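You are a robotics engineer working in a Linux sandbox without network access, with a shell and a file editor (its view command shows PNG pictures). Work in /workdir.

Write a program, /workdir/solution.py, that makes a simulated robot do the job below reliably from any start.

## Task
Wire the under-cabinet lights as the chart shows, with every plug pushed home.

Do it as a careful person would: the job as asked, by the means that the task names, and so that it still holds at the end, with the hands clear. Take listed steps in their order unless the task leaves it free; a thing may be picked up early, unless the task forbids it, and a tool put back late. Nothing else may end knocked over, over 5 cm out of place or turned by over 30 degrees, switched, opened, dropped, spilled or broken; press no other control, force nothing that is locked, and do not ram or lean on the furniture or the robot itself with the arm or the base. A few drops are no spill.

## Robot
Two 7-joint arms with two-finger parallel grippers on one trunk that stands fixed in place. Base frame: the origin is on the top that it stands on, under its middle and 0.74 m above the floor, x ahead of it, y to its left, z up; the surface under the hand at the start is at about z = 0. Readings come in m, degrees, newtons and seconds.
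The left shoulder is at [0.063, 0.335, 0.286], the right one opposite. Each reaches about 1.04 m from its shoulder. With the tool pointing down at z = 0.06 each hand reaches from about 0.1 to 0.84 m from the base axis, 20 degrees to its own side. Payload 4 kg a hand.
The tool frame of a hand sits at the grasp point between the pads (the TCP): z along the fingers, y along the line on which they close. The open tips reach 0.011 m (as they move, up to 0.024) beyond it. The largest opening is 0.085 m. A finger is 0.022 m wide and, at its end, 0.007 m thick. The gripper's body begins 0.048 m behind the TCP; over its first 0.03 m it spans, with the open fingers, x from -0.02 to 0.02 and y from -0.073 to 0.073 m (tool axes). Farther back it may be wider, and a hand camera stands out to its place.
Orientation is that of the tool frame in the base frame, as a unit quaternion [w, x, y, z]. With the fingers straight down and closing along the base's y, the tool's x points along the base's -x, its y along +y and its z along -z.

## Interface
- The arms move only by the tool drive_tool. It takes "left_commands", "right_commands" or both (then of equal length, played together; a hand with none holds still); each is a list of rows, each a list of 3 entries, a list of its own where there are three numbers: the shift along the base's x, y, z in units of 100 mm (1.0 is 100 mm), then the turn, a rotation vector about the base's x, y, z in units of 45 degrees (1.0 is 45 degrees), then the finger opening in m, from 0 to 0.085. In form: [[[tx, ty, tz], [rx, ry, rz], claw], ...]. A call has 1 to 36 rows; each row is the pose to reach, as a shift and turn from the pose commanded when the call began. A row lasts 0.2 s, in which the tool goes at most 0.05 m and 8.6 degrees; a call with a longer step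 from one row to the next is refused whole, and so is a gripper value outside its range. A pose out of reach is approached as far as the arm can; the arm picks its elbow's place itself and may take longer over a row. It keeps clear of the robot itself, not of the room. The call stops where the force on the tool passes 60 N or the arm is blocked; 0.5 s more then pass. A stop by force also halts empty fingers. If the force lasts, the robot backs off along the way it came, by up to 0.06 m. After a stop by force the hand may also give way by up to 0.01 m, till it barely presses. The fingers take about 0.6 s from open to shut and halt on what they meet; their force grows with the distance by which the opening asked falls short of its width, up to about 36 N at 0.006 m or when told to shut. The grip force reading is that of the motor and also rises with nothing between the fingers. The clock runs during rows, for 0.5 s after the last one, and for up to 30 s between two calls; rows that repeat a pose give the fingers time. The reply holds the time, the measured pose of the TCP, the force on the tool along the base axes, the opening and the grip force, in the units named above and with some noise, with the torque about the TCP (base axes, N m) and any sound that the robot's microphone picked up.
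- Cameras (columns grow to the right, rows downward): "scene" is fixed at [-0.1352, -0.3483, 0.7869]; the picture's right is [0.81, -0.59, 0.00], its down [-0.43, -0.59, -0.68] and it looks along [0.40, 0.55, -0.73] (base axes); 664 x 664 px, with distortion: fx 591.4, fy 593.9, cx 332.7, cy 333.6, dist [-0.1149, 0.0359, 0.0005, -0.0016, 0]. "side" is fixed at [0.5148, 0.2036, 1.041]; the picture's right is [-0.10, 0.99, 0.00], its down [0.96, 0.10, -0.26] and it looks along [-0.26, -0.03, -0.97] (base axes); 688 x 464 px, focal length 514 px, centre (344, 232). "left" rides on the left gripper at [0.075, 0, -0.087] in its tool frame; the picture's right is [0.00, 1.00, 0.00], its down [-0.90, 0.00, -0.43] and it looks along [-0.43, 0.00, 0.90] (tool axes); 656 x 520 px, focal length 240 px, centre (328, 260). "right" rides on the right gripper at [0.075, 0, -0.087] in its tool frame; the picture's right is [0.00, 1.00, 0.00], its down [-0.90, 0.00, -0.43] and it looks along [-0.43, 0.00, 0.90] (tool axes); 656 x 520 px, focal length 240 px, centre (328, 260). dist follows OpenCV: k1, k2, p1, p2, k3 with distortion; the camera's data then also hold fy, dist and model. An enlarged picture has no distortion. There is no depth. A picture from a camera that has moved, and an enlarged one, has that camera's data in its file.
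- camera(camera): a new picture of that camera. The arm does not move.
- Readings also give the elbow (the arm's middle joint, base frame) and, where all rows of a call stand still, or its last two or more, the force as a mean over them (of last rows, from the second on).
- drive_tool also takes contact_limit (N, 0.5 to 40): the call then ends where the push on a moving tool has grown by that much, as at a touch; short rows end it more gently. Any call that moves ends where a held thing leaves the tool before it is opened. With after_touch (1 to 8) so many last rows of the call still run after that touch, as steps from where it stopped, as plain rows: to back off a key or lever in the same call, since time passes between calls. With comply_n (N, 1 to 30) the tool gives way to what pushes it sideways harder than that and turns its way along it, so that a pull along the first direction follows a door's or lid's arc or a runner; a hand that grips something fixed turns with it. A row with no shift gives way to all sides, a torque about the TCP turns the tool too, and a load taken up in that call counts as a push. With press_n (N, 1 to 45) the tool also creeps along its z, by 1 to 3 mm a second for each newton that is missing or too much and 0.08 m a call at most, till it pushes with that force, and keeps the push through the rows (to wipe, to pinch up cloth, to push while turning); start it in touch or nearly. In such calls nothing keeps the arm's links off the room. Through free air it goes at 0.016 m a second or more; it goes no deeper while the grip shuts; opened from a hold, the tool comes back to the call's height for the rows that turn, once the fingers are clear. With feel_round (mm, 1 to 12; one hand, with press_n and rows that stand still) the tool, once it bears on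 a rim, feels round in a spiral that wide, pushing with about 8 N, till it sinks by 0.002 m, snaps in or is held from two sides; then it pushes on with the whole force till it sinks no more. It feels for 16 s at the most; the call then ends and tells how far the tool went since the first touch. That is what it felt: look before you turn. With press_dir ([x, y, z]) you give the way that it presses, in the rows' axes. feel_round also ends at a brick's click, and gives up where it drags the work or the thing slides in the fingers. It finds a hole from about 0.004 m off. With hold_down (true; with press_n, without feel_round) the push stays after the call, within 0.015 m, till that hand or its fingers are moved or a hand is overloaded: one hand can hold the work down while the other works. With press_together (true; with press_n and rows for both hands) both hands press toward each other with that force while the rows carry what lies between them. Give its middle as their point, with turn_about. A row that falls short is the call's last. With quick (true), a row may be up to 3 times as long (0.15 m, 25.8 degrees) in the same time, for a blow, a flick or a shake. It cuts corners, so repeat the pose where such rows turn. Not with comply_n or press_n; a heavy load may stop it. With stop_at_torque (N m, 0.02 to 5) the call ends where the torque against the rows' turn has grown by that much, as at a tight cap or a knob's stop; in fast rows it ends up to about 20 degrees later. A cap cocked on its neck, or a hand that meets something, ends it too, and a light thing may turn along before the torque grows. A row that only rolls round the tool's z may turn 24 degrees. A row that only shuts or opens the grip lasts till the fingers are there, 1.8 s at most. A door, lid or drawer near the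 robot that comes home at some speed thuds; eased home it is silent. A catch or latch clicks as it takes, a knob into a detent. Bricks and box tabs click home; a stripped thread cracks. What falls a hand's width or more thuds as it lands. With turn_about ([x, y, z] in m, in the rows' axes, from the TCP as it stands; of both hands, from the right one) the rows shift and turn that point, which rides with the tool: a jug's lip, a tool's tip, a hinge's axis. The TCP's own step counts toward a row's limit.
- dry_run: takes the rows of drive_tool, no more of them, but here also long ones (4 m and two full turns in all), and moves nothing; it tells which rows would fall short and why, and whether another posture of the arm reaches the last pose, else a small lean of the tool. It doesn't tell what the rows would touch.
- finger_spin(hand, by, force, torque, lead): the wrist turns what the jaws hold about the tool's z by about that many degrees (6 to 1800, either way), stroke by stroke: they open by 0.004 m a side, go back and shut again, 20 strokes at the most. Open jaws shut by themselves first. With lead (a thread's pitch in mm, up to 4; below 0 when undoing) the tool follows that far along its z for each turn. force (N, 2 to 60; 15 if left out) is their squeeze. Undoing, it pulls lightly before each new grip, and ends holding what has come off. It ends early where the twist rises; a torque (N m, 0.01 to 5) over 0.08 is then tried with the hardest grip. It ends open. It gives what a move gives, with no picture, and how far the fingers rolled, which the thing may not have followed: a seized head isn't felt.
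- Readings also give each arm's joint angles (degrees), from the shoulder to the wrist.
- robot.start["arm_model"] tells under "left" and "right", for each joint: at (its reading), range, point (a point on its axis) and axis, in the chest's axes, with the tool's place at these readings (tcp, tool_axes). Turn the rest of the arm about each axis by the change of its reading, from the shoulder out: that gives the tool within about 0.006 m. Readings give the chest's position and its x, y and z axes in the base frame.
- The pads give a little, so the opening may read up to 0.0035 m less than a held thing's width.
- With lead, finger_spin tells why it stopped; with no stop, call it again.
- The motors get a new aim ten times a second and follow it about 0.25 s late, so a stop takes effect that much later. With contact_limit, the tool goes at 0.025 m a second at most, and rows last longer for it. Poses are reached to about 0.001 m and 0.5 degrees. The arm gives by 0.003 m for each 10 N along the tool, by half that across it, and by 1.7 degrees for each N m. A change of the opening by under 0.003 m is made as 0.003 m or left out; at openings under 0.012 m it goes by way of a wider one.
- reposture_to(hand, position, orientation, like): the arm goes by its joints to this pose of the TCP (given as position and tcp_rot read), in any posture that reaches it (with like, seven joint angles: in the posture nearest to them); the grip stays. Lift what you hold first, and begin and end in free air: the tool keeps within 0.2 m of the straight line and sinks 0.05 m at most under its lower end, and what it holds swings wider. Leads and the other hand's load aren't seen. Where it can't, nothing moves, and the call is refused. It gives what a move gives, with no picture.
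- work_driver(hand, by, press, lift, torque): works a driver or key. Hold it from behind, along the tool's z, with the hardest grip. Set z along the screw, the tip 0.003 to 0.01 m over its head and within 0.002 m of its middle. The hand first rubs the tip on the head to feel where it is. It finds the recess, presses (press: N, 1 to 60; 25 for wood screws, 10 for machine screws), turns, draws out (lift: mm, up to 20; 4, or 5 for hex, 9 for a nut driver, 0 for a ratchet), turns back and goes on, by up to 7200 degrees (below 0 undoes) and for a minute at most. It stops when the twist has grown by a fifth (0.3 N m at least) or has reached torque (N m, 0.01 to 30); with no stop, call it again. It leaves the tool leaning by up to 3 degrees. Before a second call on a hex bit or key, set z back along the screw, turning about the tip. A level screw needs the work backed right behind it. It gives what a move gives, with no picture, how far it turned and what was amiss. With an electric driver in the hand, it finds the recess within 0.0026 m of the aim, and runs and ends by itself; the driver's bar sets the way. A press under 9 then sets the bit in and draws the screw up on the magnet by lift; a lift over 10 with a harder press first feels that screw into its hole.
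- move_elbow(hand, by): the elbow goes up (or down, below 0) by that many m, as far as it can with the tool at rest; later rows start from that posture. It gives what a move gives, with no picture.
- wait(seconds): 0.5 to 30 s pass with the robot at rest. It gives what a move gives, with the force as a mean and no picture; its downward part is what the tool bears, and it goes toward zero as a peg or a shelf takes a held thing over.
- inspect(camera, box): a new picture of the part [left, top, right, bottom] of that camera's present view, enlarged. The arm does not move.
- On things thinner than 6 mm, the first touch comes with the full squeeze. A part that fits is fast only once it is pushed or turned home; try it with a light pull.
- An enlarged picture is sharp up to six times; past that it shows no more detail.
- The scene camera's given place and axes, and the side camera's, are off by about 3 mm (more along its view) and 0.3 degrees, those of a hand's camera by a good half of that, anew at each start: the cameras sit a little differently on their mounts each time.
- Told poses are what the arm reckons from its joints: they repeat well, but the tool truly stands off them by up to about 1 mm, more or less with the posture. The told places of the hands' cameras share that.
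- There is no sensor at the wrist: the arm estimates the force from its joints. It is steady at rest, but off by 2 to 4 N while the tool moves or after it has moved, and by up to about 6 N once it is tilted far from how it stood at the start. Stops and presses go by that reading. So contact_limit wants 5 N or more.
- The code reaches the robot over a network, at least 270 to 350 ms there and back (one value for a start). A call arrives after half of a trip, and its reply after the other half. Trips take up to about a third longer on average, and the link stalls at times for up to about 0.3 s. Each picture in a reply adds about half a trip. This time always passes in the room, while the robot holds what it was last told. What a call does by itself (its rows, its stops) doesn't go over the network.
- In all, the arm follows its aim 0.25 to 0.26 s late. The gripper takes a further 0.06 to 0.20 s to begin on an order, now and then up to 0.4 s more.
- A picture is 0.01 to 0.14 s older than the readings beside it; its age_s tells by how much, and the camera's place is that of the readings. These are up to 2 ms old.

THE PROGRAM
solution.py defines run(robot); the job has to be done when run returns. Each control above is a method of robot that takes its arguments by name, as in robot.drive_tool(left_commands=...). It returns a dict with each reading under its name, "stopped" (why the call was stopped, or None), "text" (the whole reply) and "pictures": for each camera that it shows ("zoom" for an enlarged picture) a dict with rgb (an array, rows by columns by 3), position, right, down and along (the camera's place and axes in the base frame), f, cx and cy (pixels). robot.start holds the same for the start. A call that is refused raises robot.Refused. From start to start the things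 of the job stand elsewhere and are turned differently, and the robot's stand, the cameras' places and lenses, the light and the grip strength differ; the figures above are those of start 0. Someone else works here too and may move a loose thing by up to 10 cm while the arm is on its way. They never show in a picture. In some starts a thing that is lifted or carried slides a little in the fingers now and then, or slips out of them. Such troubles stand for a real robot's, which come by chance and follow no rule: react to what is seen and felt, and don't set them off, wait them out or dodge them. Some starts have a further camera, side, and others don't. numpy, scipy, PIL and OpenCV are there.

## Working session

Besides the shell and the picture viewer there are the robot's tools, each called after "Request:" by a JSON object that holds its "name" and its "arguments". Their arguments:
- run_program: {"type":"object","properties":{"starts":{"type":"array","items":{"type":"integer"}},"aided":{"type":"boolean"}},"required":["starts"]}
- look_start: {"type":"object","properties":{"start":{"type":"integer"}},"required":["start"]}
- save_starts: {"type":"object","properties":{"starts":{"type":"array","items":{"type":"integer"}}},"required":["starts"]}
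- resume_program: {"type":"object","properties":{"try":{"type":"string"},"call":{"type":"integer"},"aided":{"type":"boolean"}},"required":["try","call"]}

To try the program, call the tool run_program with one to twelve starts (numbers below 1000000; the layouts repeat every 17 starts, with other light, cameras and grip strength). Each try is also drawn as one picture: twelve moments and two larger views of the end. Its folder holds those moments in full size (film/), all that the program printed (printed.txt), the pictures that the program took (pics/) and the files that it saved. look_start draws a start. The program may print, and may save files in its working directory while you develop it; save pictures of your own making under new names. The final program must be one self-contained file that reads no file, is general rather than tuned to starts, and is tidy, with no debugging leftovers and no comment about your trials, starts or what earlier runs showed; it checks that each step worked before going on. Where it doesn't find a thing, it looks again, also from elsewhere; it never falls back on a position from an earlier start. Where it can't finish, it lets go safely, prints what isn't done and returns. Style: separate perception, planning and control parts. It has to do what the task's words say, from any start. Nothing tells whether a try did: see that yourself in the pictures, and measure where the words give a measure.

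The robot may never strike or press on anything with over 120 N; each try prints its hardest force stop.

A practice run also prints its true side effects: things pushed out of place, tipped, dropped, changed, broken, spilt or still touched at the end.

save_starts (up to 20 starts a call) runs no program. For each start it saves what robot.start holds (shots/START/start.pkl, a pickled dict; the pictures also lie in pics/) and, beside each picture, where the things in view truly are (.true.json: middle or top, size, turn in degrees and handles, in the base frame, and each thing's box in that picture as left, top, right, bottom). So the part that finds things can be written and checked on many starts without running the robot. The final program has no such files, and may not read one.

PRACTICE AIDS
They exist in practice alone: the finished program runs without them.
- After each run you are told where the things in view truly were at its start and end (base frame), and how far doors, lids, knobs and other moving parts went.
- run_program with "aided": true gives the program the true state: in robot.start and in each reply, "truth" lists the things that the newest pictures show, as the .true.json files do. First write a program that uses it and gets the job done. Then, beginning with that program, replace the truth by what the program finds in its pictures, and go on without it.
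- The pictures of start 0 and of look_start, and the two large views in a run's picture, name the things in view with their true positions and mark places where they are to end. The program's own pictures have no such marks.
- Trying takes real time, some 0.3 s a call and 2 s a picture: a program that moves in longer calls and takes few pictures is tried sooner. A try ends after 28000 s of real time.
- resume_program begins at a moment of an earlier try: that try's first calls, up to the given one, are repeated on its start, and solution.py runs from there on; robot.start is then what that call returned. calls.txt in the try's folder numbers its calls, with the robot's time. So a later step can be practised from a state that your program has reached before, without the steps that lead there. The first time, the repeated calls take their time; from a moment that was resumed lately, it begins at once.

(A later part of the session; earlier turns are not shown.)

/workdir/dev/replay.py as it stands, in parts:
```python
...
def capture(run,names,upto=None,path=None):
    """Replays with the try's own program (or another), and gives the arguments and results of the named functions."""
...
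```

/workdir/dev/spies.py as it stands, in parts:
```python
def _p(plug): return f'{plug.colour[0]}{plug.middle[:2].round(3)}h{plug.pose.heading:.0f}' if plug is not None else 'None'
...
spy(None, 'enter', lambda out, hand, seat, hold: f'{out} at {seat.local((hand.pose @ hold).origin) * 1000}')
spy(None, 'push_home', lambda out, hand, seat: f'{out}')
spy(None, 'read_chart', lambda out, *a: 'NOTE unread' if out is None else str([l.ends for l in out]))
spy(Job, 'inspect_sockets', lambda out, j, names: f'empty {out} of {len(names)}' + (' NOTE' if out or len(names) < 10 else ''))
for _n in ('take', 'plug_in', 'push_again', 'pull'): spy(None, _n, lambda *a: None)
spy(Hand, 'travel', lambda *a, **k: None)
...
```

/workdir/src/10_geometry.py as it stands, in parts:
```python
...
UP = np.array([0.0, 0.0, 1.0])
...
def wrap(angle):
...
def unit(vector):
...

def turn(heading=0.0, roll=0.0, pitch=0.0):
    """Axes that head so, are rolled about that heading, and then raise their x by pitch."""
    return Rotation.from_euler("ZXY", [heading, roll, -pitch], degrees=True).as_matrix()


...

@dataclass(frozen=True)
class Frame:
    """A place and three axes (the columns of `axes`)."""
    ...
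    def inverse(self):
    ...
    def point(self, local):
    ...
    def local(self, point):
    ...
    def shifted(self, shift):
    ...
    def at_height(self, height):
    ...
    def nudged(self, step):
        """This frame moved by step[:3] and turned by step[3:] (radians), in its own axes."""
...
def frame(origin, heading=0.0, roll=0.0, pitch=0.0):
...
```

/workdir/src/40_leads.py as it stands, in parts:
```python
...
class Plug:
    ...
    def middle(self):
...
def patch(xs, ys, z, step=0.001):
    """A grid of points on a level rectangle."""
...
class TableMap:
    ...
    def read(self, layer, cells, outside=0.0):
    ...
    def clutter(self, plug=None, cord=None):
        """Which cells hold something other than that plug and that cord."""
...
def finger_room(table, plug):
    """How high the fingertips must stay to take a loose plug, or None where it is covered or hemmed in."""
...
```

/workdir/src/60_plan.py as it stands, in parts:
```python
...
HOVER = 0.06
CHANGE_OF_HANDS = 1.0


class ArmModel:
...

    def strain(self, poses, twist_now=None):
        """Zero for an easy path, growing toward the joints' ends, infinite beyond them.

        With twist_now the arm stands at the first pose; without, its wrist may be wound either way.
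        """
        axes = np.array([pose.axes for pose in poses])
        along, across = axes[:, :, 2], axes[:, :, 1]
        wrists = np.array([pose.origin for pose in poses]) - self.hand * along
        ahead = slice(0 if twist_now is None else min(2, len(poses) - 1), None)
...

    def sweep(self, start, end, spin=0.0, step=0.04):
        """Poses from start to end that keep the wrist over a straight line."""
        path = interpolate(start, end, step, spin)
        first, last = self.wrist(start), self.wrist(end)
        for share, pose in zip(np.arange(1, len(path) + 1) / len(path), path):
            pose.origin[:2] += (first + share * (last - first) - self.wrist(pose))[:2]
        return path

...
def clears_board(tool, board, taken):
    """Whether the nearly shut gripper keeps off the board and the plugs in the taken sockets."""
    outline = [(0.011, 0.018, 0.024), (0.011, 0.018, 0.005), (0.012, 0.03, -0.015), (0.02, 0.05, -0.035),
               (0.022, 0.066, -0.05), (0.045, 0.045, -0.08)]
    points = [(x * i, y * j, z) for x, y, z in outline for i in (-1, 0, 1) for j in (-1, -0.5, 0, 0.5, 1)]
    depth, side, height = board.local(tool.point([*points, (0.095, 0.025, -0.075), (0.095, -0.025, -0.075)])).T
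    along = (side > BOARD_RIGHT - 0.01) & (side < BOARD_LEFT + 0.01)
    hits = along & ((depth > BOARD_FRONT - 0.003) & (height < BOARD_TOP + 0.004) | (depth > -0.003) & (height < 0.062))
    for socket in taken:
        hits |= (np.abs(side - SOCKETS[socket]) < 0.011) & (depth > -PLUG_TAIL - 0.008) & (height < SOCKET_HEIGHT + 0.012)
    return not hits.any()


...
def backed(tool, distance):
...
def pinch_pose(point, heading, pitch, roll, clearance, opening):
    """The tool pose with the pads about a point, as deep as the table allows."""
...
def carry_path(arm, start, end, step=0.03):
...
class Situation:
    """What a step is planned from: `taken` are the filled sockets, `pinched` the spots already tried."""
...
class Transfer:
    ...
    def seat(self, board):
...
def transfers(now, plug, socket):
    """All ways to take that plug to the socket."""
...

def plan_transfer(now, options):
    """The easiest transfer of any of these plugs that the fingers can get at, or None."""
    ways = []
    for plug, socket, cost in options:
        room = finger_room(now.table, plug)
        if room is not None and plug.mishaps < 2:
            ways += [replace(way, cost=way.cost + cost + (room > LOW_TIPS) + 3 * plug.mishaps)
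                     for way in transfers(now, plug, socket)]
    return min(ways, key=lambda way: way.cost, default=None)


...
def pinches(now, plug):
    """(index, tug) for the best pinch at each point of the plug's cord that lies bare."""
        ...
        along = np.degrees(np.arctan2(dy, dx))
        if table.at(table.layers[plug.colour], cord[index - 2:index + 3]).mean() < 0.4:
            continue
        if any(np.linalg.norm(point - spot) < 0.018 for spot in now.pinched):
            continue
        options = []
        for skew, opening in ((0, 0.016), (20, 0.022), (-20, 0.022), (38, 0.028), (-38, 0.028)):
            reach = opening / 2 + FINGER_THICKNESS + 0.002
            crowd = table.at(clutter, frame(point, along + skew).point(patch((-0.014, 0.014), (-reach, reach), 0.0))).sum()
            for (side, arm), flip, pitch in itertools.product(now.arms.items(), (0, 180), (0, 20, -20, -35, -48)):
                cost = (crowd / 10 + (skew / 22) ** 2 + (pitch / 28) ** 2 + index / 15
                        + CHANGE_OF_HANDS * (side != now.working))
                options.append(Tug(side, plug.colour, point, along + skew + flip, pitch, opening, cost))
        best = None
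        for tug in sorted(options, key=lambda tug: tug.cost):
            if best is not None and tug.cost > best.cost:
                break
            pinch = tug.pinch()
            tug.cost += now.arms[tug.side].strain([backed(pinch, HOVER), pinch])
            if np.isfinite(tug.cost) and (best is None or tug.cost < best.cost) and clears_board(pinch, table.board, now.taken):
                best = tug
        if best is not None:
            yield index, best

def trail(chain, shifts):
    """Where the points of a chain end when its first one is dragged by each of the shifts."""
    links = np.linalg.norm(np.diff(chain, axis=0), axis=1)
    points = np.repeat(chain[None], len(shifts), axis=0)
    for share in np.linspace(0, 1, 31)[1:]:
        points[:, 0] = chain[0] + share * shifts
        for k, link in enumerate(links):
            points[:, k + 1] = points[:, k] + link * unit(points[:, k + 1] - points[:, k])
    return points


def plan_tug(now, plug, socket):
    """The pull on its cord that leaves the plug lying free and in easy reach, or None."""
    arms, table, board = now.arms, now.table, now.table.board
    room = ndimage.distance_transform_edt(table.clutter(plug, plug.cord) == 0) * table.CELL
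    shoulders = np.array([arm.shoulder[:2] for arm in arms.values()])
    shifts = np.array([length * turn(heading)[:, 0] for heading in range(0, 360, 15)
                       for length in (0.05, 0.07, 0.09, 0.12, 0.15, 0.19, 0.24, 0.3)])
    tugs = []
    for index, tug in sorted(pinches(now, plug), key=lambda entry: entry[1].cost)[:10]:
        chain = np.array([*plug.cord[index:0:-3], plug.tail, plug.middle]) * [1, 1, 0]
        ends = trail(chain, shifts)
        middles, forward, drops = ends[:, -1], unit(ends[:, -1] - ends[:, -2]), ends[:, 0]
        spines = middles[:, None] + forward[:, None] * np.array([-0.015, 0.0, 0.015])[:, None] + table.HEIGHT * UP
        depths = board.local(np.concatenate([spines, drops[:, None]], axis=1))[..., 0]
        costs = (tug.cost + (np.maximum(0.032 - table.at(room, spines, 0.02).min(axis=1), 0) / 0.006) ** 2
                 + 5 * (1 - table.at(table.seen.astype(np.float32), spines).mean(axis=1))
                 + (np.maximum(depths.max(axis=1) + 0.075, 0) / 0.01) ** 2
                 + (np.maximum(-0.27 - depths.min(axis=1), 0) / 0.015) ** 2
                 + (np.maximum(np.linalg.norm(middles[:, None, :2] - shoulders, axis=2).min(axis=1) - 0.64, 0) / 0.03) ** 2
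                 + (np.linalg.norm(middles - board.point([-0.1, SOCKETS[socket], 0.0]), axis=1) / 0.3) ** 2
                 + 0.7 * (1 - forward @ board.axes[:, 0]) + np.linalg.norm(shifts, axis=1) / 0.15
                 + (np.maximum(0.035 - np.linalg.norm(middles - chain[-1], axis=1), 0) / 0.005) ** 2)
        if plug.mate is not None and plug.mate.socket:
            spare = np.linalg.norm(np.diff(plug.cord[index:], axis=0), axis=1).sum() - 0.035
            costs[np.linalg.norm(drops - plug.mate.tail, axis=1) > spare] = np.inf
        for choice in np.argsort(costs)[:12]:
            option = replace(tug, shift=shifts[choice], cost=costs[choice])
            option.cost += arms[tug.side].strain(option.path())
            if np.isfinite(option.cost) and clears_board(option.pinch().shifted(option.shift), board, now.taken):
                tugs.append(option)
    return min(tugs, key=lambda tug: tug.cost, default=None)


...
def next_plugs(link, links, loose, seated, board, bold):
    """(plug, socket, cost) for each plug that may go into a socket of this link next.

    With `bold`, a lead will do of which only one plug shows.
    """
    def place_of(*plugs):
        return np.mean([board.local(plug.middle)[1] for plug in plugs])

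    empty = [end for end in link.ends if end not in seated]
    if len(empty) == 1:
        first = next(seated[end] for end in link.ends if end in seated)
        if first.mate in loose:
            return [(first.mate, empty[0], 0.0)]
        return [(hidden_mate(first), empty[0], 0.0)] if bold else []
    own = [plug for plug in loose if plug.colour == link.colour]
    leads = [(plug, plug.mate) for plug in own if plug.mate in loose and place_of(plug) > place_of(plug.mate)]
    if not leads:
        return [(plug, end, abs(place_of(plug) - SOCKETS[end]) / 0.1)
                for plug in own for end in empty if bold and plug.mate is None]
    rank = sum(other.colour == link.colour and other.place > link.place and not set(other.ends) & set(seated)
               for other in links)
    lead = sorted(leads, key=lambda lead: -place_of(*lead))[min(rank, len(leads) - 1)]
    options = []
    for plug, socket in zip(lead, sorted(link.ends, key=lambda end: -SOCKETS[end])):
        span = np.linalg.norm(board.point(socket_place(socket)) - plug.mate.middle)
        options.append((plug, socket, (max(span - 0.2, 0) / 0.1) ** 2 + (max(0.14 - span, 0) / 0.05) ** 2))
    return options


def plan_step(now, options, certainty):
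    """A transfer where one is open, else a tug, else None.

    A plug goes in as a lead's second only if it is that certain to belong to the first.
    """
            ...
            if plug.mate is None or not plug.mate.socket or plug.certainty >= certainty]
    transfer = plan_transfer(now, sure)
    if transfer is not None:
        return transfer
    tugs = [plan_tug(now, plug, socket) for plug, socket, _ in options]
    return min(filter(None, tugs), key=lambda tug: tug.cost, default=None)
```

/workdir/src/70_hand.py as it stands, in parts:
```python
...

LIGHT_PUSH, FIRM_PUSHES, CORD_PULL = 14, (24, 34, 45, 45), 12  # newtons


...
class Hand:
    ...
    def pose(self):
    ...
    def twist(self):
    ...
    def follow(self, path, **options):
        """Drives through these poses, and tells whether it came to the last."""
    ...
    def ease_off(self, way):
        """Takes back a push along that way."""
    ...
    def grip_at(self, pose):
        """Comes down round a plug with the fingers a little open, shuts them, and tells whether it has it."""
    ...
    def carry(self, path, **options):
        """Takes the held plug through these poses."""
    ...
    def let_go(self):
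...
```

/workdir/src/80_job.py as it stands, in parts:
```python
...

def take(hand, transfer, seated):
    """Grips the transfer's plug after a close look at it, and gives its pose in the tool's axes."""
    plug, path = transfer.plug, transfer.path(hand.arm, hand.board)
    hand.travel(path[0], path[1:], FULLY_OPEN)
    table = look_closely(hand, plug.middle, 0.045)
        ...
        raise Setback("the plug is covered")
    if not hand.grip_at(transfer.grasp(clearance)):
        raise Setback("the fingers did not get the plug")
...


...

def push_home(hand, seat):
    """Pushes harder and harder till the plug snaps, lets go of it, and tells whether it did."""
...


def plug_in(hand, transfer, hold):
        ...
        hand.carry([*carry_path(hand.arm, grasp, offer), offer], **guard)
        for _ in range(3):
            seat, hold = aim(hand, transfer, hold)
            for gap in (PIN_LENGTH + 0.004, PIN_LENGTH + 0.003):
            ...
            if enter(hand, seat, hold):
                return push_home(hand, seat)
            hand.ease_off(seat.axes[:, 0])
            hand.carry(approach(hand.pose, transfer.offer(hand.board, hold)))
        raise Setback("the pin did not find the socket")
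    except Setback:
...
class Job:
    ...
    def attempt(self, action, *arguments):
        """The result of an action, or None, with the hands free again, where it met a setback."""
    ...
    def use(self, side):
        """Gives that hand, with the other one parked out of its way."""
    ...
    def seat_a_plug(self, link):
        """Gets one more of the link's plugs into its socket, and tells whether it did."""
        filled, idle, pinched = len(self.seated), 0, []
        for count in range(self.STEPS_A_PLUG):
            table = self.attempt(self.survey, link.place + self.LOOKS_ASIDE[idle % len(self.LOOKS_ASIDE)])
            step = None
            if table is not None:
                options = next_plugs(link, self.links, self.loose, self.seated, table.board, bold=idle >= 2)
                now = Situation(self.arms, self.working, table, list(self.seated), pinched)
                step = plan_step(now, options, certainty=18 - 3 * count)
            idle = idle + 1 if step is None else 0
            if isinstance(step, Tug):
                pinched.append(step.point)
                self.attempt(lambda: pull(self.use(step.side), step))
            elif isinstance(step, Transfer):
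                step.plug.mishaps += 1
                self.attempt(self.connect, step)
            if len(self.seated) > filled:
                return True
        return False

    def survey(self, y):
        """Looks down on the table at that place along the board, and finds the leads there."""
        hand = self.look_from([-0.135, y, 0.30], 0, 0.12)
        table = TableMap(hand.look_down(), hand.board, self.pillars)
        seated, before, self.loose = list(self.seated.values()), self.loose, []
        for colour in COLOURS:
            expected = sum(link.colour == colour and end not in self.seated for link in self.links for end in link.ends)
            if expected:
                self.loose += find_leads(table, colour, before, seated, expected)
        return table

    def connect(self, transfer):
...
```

```bash
cd /workdir; python3 - <<'EOF'
def sub(path, old, new, count=1):
    s=open(path).read(); assert old in s, (path, old[:60]); open(path,'w').write(s.replace(old,new,count))
def between(path, start, end, new):
    s=open(path).read(); a=s.index(start); b=s.index(end,a); open(path,'w').write(s[:a]+new+s[b:])
p='src/60_plan.py'
between(p,'    def strain(self','    def sweep(self','''    def _posture(self, wrists, axes, swing):
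        """The elbows, the wrist's hinges, its bends and its twists, with the elbow swung so far from its top."""
        reach = np.linalg.norm(wrists - self.shoulder, axis=1, keepdims=True)
        line, swing = (wrists - self.shoulder) / reach, np.radians(swing)[:, None]
        run = (self.upper ** 2 + reach ** 2 - self.fore ** 2) / (2 * reach)
        rise = unit(UP - line * line[:, 2:]) * np.sqrt(np.maximum(self.upper ** 2 - run ** 2, 0))
        elbows = self.shoulder + line * run + rise * np.cos(swing) + np.cross(rise, line) * np.sin(swing)
        forearm, across, along = unit(wrists - elbows), axes[:, :, 1], axes[:, :, 2]
        hinges = np.cross(along, forearm)
        bends = np.arccos(np.clip(np.sum(forearm * along, axis=1), -1, 1))
        twists = np.arctan2(np.sum(np.cross(hinges, across) * along, axis=1), np.sum(hinges * across, axis=1))
        return elbows, hinges, np.degrees(bends), np.degrees(np.unwrap(twists))

    def _can_relieve(self, wrists, axes, twists):
        """Whether swinging the elbow, short of the board's back, keeps the wrist off the end of its twist."""
        elbows = self._posture(wrists, axes, np.sign(twists) * np.clip(np.abs(twists) - EASY_TWIST, 0, 80))[0]
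        if self.board.local(elbows)[:, 0].max() > max(0.2, self.board.local(self.shoulder)[0] + 0.035):
            return False
        relief = np.abs(wrap(self._posture(wrists, axes, np.sign(twists) * 70)[3] - twists))
        return np.all(np.abs(twists) - np.minimum(relief, 48) < 171)

    def strain(self, poses, twist_now=None):
        """Zero for an easy path, growing toward the joints' ends, infinite beyond them.

        With twist_now the arm stands at the first pose; without, its wrist may be wound either way.
        """
        axes = np.array([pose.axes for pose in poses])
        wrists = np.array([pose.origin for pose in poses]) - self.hand * axes[:, :, 2]
        ahead = slice(0 if twist_now is None else min(2, len(poses) - 1), None)
        reach = np.linalg.norm(wrists[ahead] - self.shoulder, axis=1)
        slack = self.upper + self.fore - reach.max()
        if slack < 0.006 or reach.min() < 0.255:
            return np.inf
        _, hinges, bends, twists = self._posture(wrists, axes, np.zeros(len(poses)))
        anchor = (twists.max() + twists.min()) / 2 if twist_now is None else twists[0] - twist_now
        twists -= 360 * np.round(anchor / 360)
        wrists, axes, hinges, bends, twists = (values[ahead] for values in (wrists, axes, hinges, bends, twists))
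        bent_back = np.sum(hinges * unit(np.cross(wrists - self.shoulder, UP)), axis=1) < -0.05
        if bends.max() > 113 or bends.min() < 6 or bent_back.any() or not self._can_relieve(wrists, axes, twists):
            return np.inf
        apart = np.linalg.norm(wrists[:, :2] - self.other_hand[:2], axis=1).min()
        excess = [(0.035 - slack) / 0.02, (0.30 - reach.min()) / 0.03, (25 - bends.min()) / 10,
                  (bends.max() - 103) / 8, (np.abs(twists).max() - EASY_TWIST) / 40, (0.32 - apart) / 0.04]
        return float(np.sum(np.maximum(excess, 0) ** 2))

''')
sub(p,'CHANGE_OF_HANDS = 1.0\n','EASY_TWIST = 140\nCHANGE_OF_HANDS = 1.0\n')
sub(p,'''    hits = along & ((depth > BOARD_FRONT - 0.003) & (height < BOARD_TOP + 0.004) | (depth > -0.003) & (height < 0.062))
    for socket in taken:
        hits |= (np.abs(side - SOCKETS[socket]) < 0.011) & (depth > -PLUG_TAIL - 0.008) & (height < SOCKET_HEIGHT + 0.012)
''','''    hits = along & ((depth > BOARD_FRONT - 0.003) & (height < BOARD_TOP + 0.004) | (depth > -0.003) & (height < 0.062))
    among_plugs = (depth > -PLUG_TAIL - 0.008) & (height < SOCKET_HEIGHT + 0.012)
    for socket in taken:
        hits |= among_plugs & (np.abs(side - SOCKETS[socket]) < 0.011)
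''')
between(p,'def plan_transfer(','@dataclass\nclass Tug','''def is_free(table, plug):
    return plug.mishaps < 2 and finger_room(table, plug) is not None


def plan_transfer(now, options):
    """The easiest transfer of the most fitting of these plugs that the fingers can get at, or None."""
    ways = []
    for plug, socket, cost in options:
        if is_free(now.table, plug):
            cost += 3 * plug.mishaps + (finger_room(now.table, plug) > LOW_TIPS)
            ways += [(cost + 0.15 * way.cost, way) for way in transfers(now, plug, socket)]
    return min(ways, key=lambda entry: entry[0])[1] if ways else None


# =============================================================================
# Planning: bringing a plug to where a transfer is open
# =============================================================================

def lying_costs(now, plug, socket, middles, forwards):
    """How badly the plug would lie with its middle and its pin's way at each of these."""
    table, board = now.table, now.table.board
    room = ndimage.distance_transform_edt(table.clutter(plug, plug.cord) == 0) * table.CELL
    spines = middles[:, None] + forwards[:, None] * np.array([-0.015, 0.0, 0.015])[:, None] + table.HEIGHT * UP
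    reach = np.min([np.linalg.norm(middles[:, :2] - arm.shoulder[:2], axis=1) for arm in now.arms.values()], axis=0)
    return (beyond(0.032 - table.at(room, spines, 0.02).min(axis=1), 0.006) + beyond(reach - 0.64, 0.03)
            + 5 * (1 - table.at(table.seen.astype(np.float32), spines).mean(axis=1)) + off_limits(board, middles)
            + beyond(np.linalg.norm(middles - board.point([-0.1, SOCKETS[socket], 0.0]), axis=1), 0.3)
            + 0.7 * (1 - forwards @ board.axes[:, 0]))


def off_limits(board, points):
    """A cost for lying too near the board or the table's edge."""
    depths = board.local(points)[:, 0]
    return beyond(depths + 0.085, 0.01) + beyond(-0.255 - depths, 0.015)


@dataclass
class Relay:
    """One hand takes a plug, from behind or (flip) from its front, and lays its middle down at the goal."""
    side: str
    plug: Plug
    flip: float
    pitch: float
    goal: Frame

    def grasp(self, clearance=LOW_TIPS):
        return pinch_pose(self.plug.middle, self.plug.pose.heading + self.flip, self.pitch, 0.0, clearance,
                          PLUG_OPENING)

    def release(self, grasp):
        lying = frame(self.plug.middle * [1, 1, 0], self.plug.pose.heading)
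        return (self.goal @ lying.inverse() @ grasp).shifted(0.003 * UP)

    def path(self, arm, board):
        grasp = self.grasp()
        return [backed(grasp, HOVER), grasp, *carry_path(arm, grasp, self.release(grasp), 0.08)]


def plan_relay(now, plug, socket):
    """The easiest way to lay a free plug down facing the board, such that a transfer can follow, or None."""
    board = now.table.board
    goals = [board @ frame([depth, side, 0.0], heading) for depth in np.arange(-0.22, -0.08, 0.03)
             for side in np.arange(-0.36, 0.4, 0.03) for heading in (0, 30, -30)]
    middles, forwards = np.array([goal.origin for goal in goals]), np.array([goal.axes[:, 0] for goal in goals])
    costs = lying_costs(now, plug, socket, middles, forwards) + np.linalg.norm(middles - plug.middle, axis=1) / 0.15
    if plug.mate is not None and plug.mate.socket:
        costs += beyond(np.linalg.norm(middles - plug.mate.tail, axis=1) - 0.6 * CORD_LENGTH, 0.01)
    for choice in np.argsort(costs)[:8]:
        laid = replace(plug, pose=goals[choice] @ frame([BODY_LENGTH / 2, 0.0, BODY_HALF]))
        relays = []
        for (side, arm), flip, pitch in itertools.product(now.arms.items(), (0, 180), (0, 15, -15, 30, -30)):
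            relay = Relay(side, plug, flip, pitch, goals[choice])
            if all(clears_board(pose, board, now.taken) for pose in (relay.grasp(), relay.release(relay.grasp()))):
                cost = arm.strain(relay.path(arm, board)) + (pitch / 14) ** 2 + CHANGE_OF_HANDS * (side != now.working)
                relays += [(cost, relay)] if np.isfinite(cost) else []
        if relays and any(transfers(now, laid, socket)):
            return min(relays, key=lambda entry: entry[0])[1]
    return None


''')
sub(p,'''            crowd = table.at(clutter, frame(point, along + skew).point(patch((-0.014, 0.014), (-reach, reach), 0.0))).sum()
''','''            footprint = frame(point, along + skew).point(patch((-0.014, 0.014), (-reach, reach), 0.0))
            crowd = table.at(clutter, footprint).sum()
''')
between(p,'        best = None\n        for tug in sorted(options','def trail(','''        best, lowest = None, np.inf
        for tug in sorted(options, key=lambda tug: tug.cost):
            if tug.cost < lowest:
                pinch = tug.pinch()
                tug.cost += now.arms[tug.side].strain([backed(pinch, HOVER), pinch])
                if tug.cost < lowest and clears_board(pinch, table.board, now.taken):
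                    best, lowest = tug, tug.cost
        if best is not None:
            yield index, best


''')
between(p,'def plan_tug(','        if plug.mate is not None and plug.mate.socket:\n            spare','''def plan_tug(now, plug, socket):
    """The pull on its cord that leaves the plug lying free and in easy reach, or None."""
    board = now.table.board
    shifts = np.array([length * turn(heading)[:, 0] for heading in range(0, 360, 15)
                       for length in (0.05, 0.07, 0.09, 0.12, 0.15, 0.19, 0.24, 0.3)])
    tugs = []
    for index, tug in sorted(pinches(now, plug), key=lambda entry: entry[1].cost)[:10]:
        chain = np.array([*plug.cord[index:0:-3], plug.tail, plug.middle]) * [1, 1, 0]
        ends = trail(chain, shifts)
        middles, drops = ends[:, -1], ends[:, 0]
        costs = (tug.cost + lying_costs(now, plug, socket, middles, unit(middles - ends[:, -2]))
                 + off_limits(board, drops) + np.linalg.norm(shifts, axis=1) / 0.15
                 + beyond(0.035 - np.linalg.norm(middles - chain[-1], axis=1), 0.005))
''')
sub(p,'option.cost += arms[tug.side].strain','option.cost += now.arms[tug.side].strain')
sub(p,'''        options.append((plug, socket, (max(span - 0.2, 0) / 0.1) ** 2 + (max(0.14 - span, 0) / 0.05) ** 2))''',
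 '''        options.append((plug, socket, beyond(span - 0.2, 0.1) + beyond(0.14 - span, 0.05)))''')
sub(p,'"""A transfer where one is open, else a tug, else None.','"""A transfer where one is open, else a relay, else a tug, else None.')
sub(p,'''    transfer = plan_transfer(now, sure)
    if transfer is not None:
        return transfer
    tugs = [plan_tug(now, plug, socket) for plug, socket, _ in options]
    return min(filter(None, tugs), key=lambda tug: tug.cost, default=None)
''','''    relays = (plan_relay(now, plug, socket) for plug, socket, _ in sure if is_free(now.table, plug))
    tugs = (plan_tug(now, plug, socket) for plug, socket, _ in options)
    return (plan_transfer(now, sure) or next(filter(None, relays), None)
            or min(filter(None, tugs), key=lambda tug: tug.cost, default=None))
''')
sub('src/10_geometry.py','def turn(heading','''def beyond(excess, scale):
    """A cost that is zero up to an excess of zero, and one at `scale`."""
    return (np.maximum(excess, 0) / scale) ** 2


def turn(heading''')
sub(p,'''        excess = [(0.035 - slack) / 0.02, (0.30 - reach.min()) / 0.03, (25 - bends.min()) / 10,
                  (bends.max() - 103) / 8, (np.abs(twists).max() - EASY_TWIST) / 40, (0.32 - apart) / 0.04]
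        return float(np.sum(np.maximum(excess, 0) ** 2))
''','''        return float(beyond(0.035 - slack, 0.02) + beyond(0.30 - reach.min(), 0.03) + beyond(0.32 - apart, 0.04)
                     + beyond(25 - bends.min(), 10) + beyond(bends.max() - 103, 8)
                     + beyond(np.abs(twists).max() - EASY_TWIST, 40))
''')

p='src/70_hand.py'
sub(p,'LIGHT_PUSH, FIRM_PUSHES, CORD_PULL = 14, (24, 34, 45, 45), 12  # newtons\n','''LIGHT_PUSH, FIRM_PUSHES, CORD_PULL = 14, (24, 24, 32, 32, 40, 45, 45), 12  # newtons
ROCKING = (0.3, 0.6, 0.9, 1.2, 1.5, 1.5, 1.5, 1.2, 0.9, 0.6, 0.3, 0.0, 0.0)  # shares of a lean to take back
''')
p='src/80_job.py'
between(p,'def take(','    plug, path =','''def take(hand, step, seated):
    """Grips the plug of a transfer or relay after a close look at it, and gives its pose in the tool's axes."""
''')
sub(p,'plug, path = transfer.plug, transfer.path(hand.arm, hand.board)','plug, path = step.plug, step.path(hand.arm, hand.board)')
sub(p,'hand.grip_at(transfer.grasp(clearance))','hand.grip_at(step.grasp(clearance))')
between(p,'def push_home(','        for _ in range(3):\n            seat, hold = aim','''def push_home(hand, seat, hold):
    """Pushes harder and harder till the plug snaps, lets go of it, and tells whether it did.

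    A push makes the tool lean, which binds the pin, so each push rocks the plug back through square.
    """
    way = seat.axes[:, 0]
    for force in FIRM_PUSHES:
        if not hand.heard_snap and hand.holds_plug:
            plug = hand.pose @ hold
            lean = np.clip(Rotation.from_matrix(plug.axes.T @ seat.axes).as_rotvec(), -0.06, 0.06)
            hand.follow([plug.nudged([0, 0, 0, *(share * lean)]) @ hold.inverse() for share in ROCKING],
                        press_n=force, press_dir=way.tolist())
    snapped = hand.heard_snap
    hand.ease_off(way)
    hand.let_go()
    return snapped


def plug_in(hand, transfer, hold):
    """Carries the held plug to its socket and pushes it in. Tells whether it snapped home there."""
    grasp = hand.pose
    try:
        offer = transfer.offer(hand.board, hold)
        hand.carry([*carry_path(hand.arm, grasp, offer), offer], contact_limit=CORD_PULL)
''')
sub(p,'return push_home(hand, seat)\n            hand.ease','return push_home(hand, seat, hold)\n            hand.ease')
sub(p,'''    return push_home(hand, seat)


def pull''','''    return push_home(hand, seat, hold)


def lay_over(hand, relay, seated):
    """Takes a plug and lays it down at the relay's goal, or where its cord holds it back."""
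    take(hand, relay, seated)
    release = relay.release(hand.pose)
    if not hand.follow(carry_path(hand.arm, hand.pose, release), contact_limit=CORD_PULL):
        hand.follow([hand.pose.at_height(release.origin[2])], contact_limit=CORD_PULL)
    hand.let_go()


def pull''')
between(p,'        filled, idle, pinched =','    def survey(','''        filled, idle, pinched = len(self.seated), 0, []
        looks = itertools.cycle(link.place + aside for aside in self.LOOKS_ASIDE)
        look = next(looks)
        for count in range(self.STEPS_A_PLUG):
            table, step = self.attempt(self.survey, look), None
            if table is not None:
                options = next_plugs(link, self.links, self.loose, self.seated, table.board, bold=idle >= 2)
                now = Situation(self.arms, self.working, table, list(self.seated), pinched)
                step = plan_step(now, options, certainty=18 - 3 * count)
            if step is None:
                idle, look = idle + 1, next(looks)
            else:
                idle = 0
                self.attempt(self.carry_out, step, pinched)
            if len(self.seated) > filled:
                return True
        return False

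    def carry_out(self, step, pinched):
        if isinstance(step, Tug):
            pinched.append(step.point)
            pull(self.use(step.side), step)
            return
        step.plug.mishaps += 1
        if isinstance(step, Relay):
            lay_over(self.use(step.side), step, self.seated.values())
        else:
            self.connect(step)

''')
p='dev/spies.py'
sub(p,"lambda out, hand, seat: f'{out}')","lambda out, hand, seat, hold: f'{out}')\nspy(None, 'plan_relay', lambda t, now, plug, *a: 'NOTE none' if t is None else f'NOTE {_p(plug)} {t.side} flip {t.flip} pitch {t.pitch} to {t.goal.origin} h{t.goal.heading:.0f}')")
sub(p,"'push_again', 'pull')","'push_again', 'pull', 'lay_over')")
EOF
dev/build.sh hooks.py spies.py; python3 dev/lint.py | head -30
cd dev; cat > t_relay.py <<'EOF'
import replay,copy,time,numpy as np,pickle,sys
from lib import *
g=replay.capture('012_start1710',['plan_step'],300)['plan_step']
print(len(g))
def conv(x,memo):
    if id(x) in memo: return memo[id(x)]
    if type(x).__module__=='prog':
        y=object.__new__(getattr(S,type(x).__name__)); memo[id(x)]=y
        for k,v in x.__dict__.items(): y.__dict__[k]=conv(v,memo)
        return y
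    if isinstance(x,(list,tuple)): return type(x)(conv(v,memo) for v in x)
    if isinstance(x,dict): return {conv(k,memo):conv(v,memo) for k,v in x.items()}
    return x
for (a,out,n,_) in g:
    now,options=conv(a,{})
    for p,_,_ in options: p.mishaps=0
    t=time.time(); s=plan_step(now,options,0); t=time.time()-t
    print(n,type(out).__name__,[(p.middle[:2].round(2),round(p.pose.heading),k,round(c,1)) for p,k,c in options],'->',type(s).__name__,{k:(v if not isinstance(v,(Plug,Frame)) else (v.origin,v.heading) if isinstance(v,Frame) else '') for k,v in s.__dict__.items()} if s else '',round(t,1))
EOF
python3 t_relay.py | cut -c1-330 | sed 's/np.float64//g; s/array//g'
```

```text
2017 solution.py
unused local angles in rings
unused local shades in __init__
unused local tool in finger_blocks
unused local width in finger_blocks
unused local xs in finger_blocks
unused local zs in finger_blocks
unused local x in plug_patterns
unused local y in plug_patterns
unused local cost in pair_off
unused local best in pair_off
unused local layer in area
unused local xs in area
unused local ys in area
unused local z in area
unused local rated in plan_route
unused local name in poses_for
unused local socket in neighbours
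unused local seat in seating_cost
unused local cost in plan_transfer
unused local board in path
unused local arm in pinches
unused local certainty in plan_step
unused local base in _drive
unused local search in sight_sockets
unused local view in sight_sockets
unused local lean in push_home
unused local view in inspect_sockets
unused local b in lambda
unused local v in lambda
unused local s in lambda
replay ends at 301
replay ends at 302
20
28 Transfer [(([ 0.29, -0.07]), 113, 'DRIVER OUT', 0.0), (([0.36, 0.07]), 90, 'DIMMER IN', 0.0)] -> Transfer {'side': 'left', 'plug': '', 'socket': 'DIMMER IN', 'pitch': 0, 'roll': 0, 'seat_roll': 0, 'cost': 1.0} 0.2
46 Transfer [(([0.28, 0.07]), 90, 'DRIVER OUT', 0.0)] -> Transfer {'side': 'left', 'plug': '', 'socket': 'DRIVER OUT', 'pitch': 0, 'roll': 0, 'seat_roll': 0, 'cost': 0.006433300949311684} 0.1
64 Transfer [(([0.4 , 0.07]), 90, 'DIMMER OUT', 0.0), (([ 0.49, -0.03]), 124, 'CONTROLLER IN', 0.0)] -> Transfer {'side': 'left', 'plug': '', 'socket': 'DIMMER OUT', 'pitch': 0, 'roll': 0, 'seat_roll': 0, 'cost': 0.0} 0.2
82 Transfer [(([0.58, 0.07]), 90, 'CONTROLLER IN', 0.0)] -> Transfer {'side': 'left', 'plug': '', 'socket': 'CONTROLLER IN', 'pitch': 0, 'roll': 0, 'seat_roll': 0, 'cost': 0.0} 0.1
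115 Transfer [(([0.5 , 0.07]), 90, 'SINK', 0.0), (([ 0.6 , -0.03]), 40, 'CONTROLLER 3', 0.0)] -> Transfer {'side': 'left', 'plug': '', 'socket': 'SINK', 'pitch': 0, 'roll': 0, 'seat_roll': 0, 'cost': 0.0} 0.2
133 Transfer [(([0.7 , 0.07]), 90, 'CONTROLLER 3', 0.0)] -> Transfer {'side': 'left', 'plug': '', 'socket': 'CONTROLLER 3', 'pitch': 0, 'roll': 0, 'seat_roll': -10, 'cost': 0.19494973955865547} 0.1
150 Transfer [(([ 0.64, -0.07]), 94, 'CONTROLLER 1', 0.0), (([0.8 , 0.07]), 90, 'RANGE', (0.1))] -> Tug {'side': 'right', 'colour': 'white', 'point': ([ 0.6383, -0.109 ,  0.0018]), 'heading': (64.6571158865589), 'pitch': 0, 'opening': 0.016, 'cost': (2.017927922784258), 'shift': 
169 Transfer [(([0.62, 0.07]), 90, 'CONTROLLER 1', 0.0)] -> Transfer {'side': 'right', 'plug': '', 'socket': 'CONTROLLER 1', 'pitch': 0, 'roll': 0, 'seat_roll': 0, 'cost': 0.06561248947521808} 0.1
187 Transfer [(([0.66, 0.07]), 90, 'CONTROLLER 2', (1.6)), (([ 0.91, -0.12]), 60, 'PANTRY', 0.0)] -> Transfer {'side': 'right', 'plug': '', 'socket': 'CONTROLLER 2', 'pitch': 8, 'roll': 0, 'seat_roll': 0, 'cost': 0.4466679792772701} 0.1
204 Transfer [(([ 0.9 , -0.11]), -1, 'PANTRY', 0.0)] -> Relay {'side': 'right', 'plug': '', 'flip': 180, 'pitch': -30, 'goal': (([ 0.6733, -0.1374,  0.    ]), (89.98811384497284))} 0.1
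211 Transfer [(([ 0.9 , -0.11]), -1, 'PANTRY', 0.0)] -> Relay {'side': 'right', 'plug': '', 'flip': 180, 'pitch': -30, 'goal': (([ 0.6733, -0.1374,  0.    ]), (89.98811384497284))} 0.1
218 Tug [(([ 0.9 , -0.11]), -2, 'PANTRY', 0.0)] -> Relay {'side': 'right', 'plug': '', 'flip': 180, 'pitch': -30, 'goal': (([ 0.6733, -0.1374,  0.    ]), (89.98811384497284))} 0.1
233 Tug [(([ 0.67, -0.17]), -8, 'PANTRY', 0.0)] -> Relay {'side': 'right', 'plug': '', 'flip': 180, 'pitch': 0, 'goal': (([ 0.6733, -0.1374,  0.    ]), (89.98811384497284))} 0.1
246 NoneType [] -> NoneType  0.0
249 NoneType [] -> NoneType  0.0
252 Tug [(([ 0.63, -0.18]), -14, 'PANTRY', 0.0)] -> Relay {'side': 'right', 'plug': '', 'flip': 180, 'pitch': 0, 'goal': (([ 0.6733, -0.1374,  0.    ]), (89.98811384497284))} 0.1
265 NoneType [] -> NoneType  0.0
268 NoneType [] -> NoneType  0.0
271 Tug [(([ 0.58, -0.19]), -27, 'PANTRY', 0.0)] -> Relay {'side': 'right', 'plug': '', 'flip': 180, 'pitch': 0, 'goal': (([ 0.6433, -0.1374,  0.    ]), (89.98811384497284))} 0.1
292 Tug [(([ 0.73, -0.18]), -19, 'PANTRY', 0.0)] -> Relay {'side': 'right', 'plug': '', 'flip': 180, 'pitch': 0, 'goal': (([ 0.6733, -0.1374,  0.    ]), (89.98811384497284))} 0.1
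```

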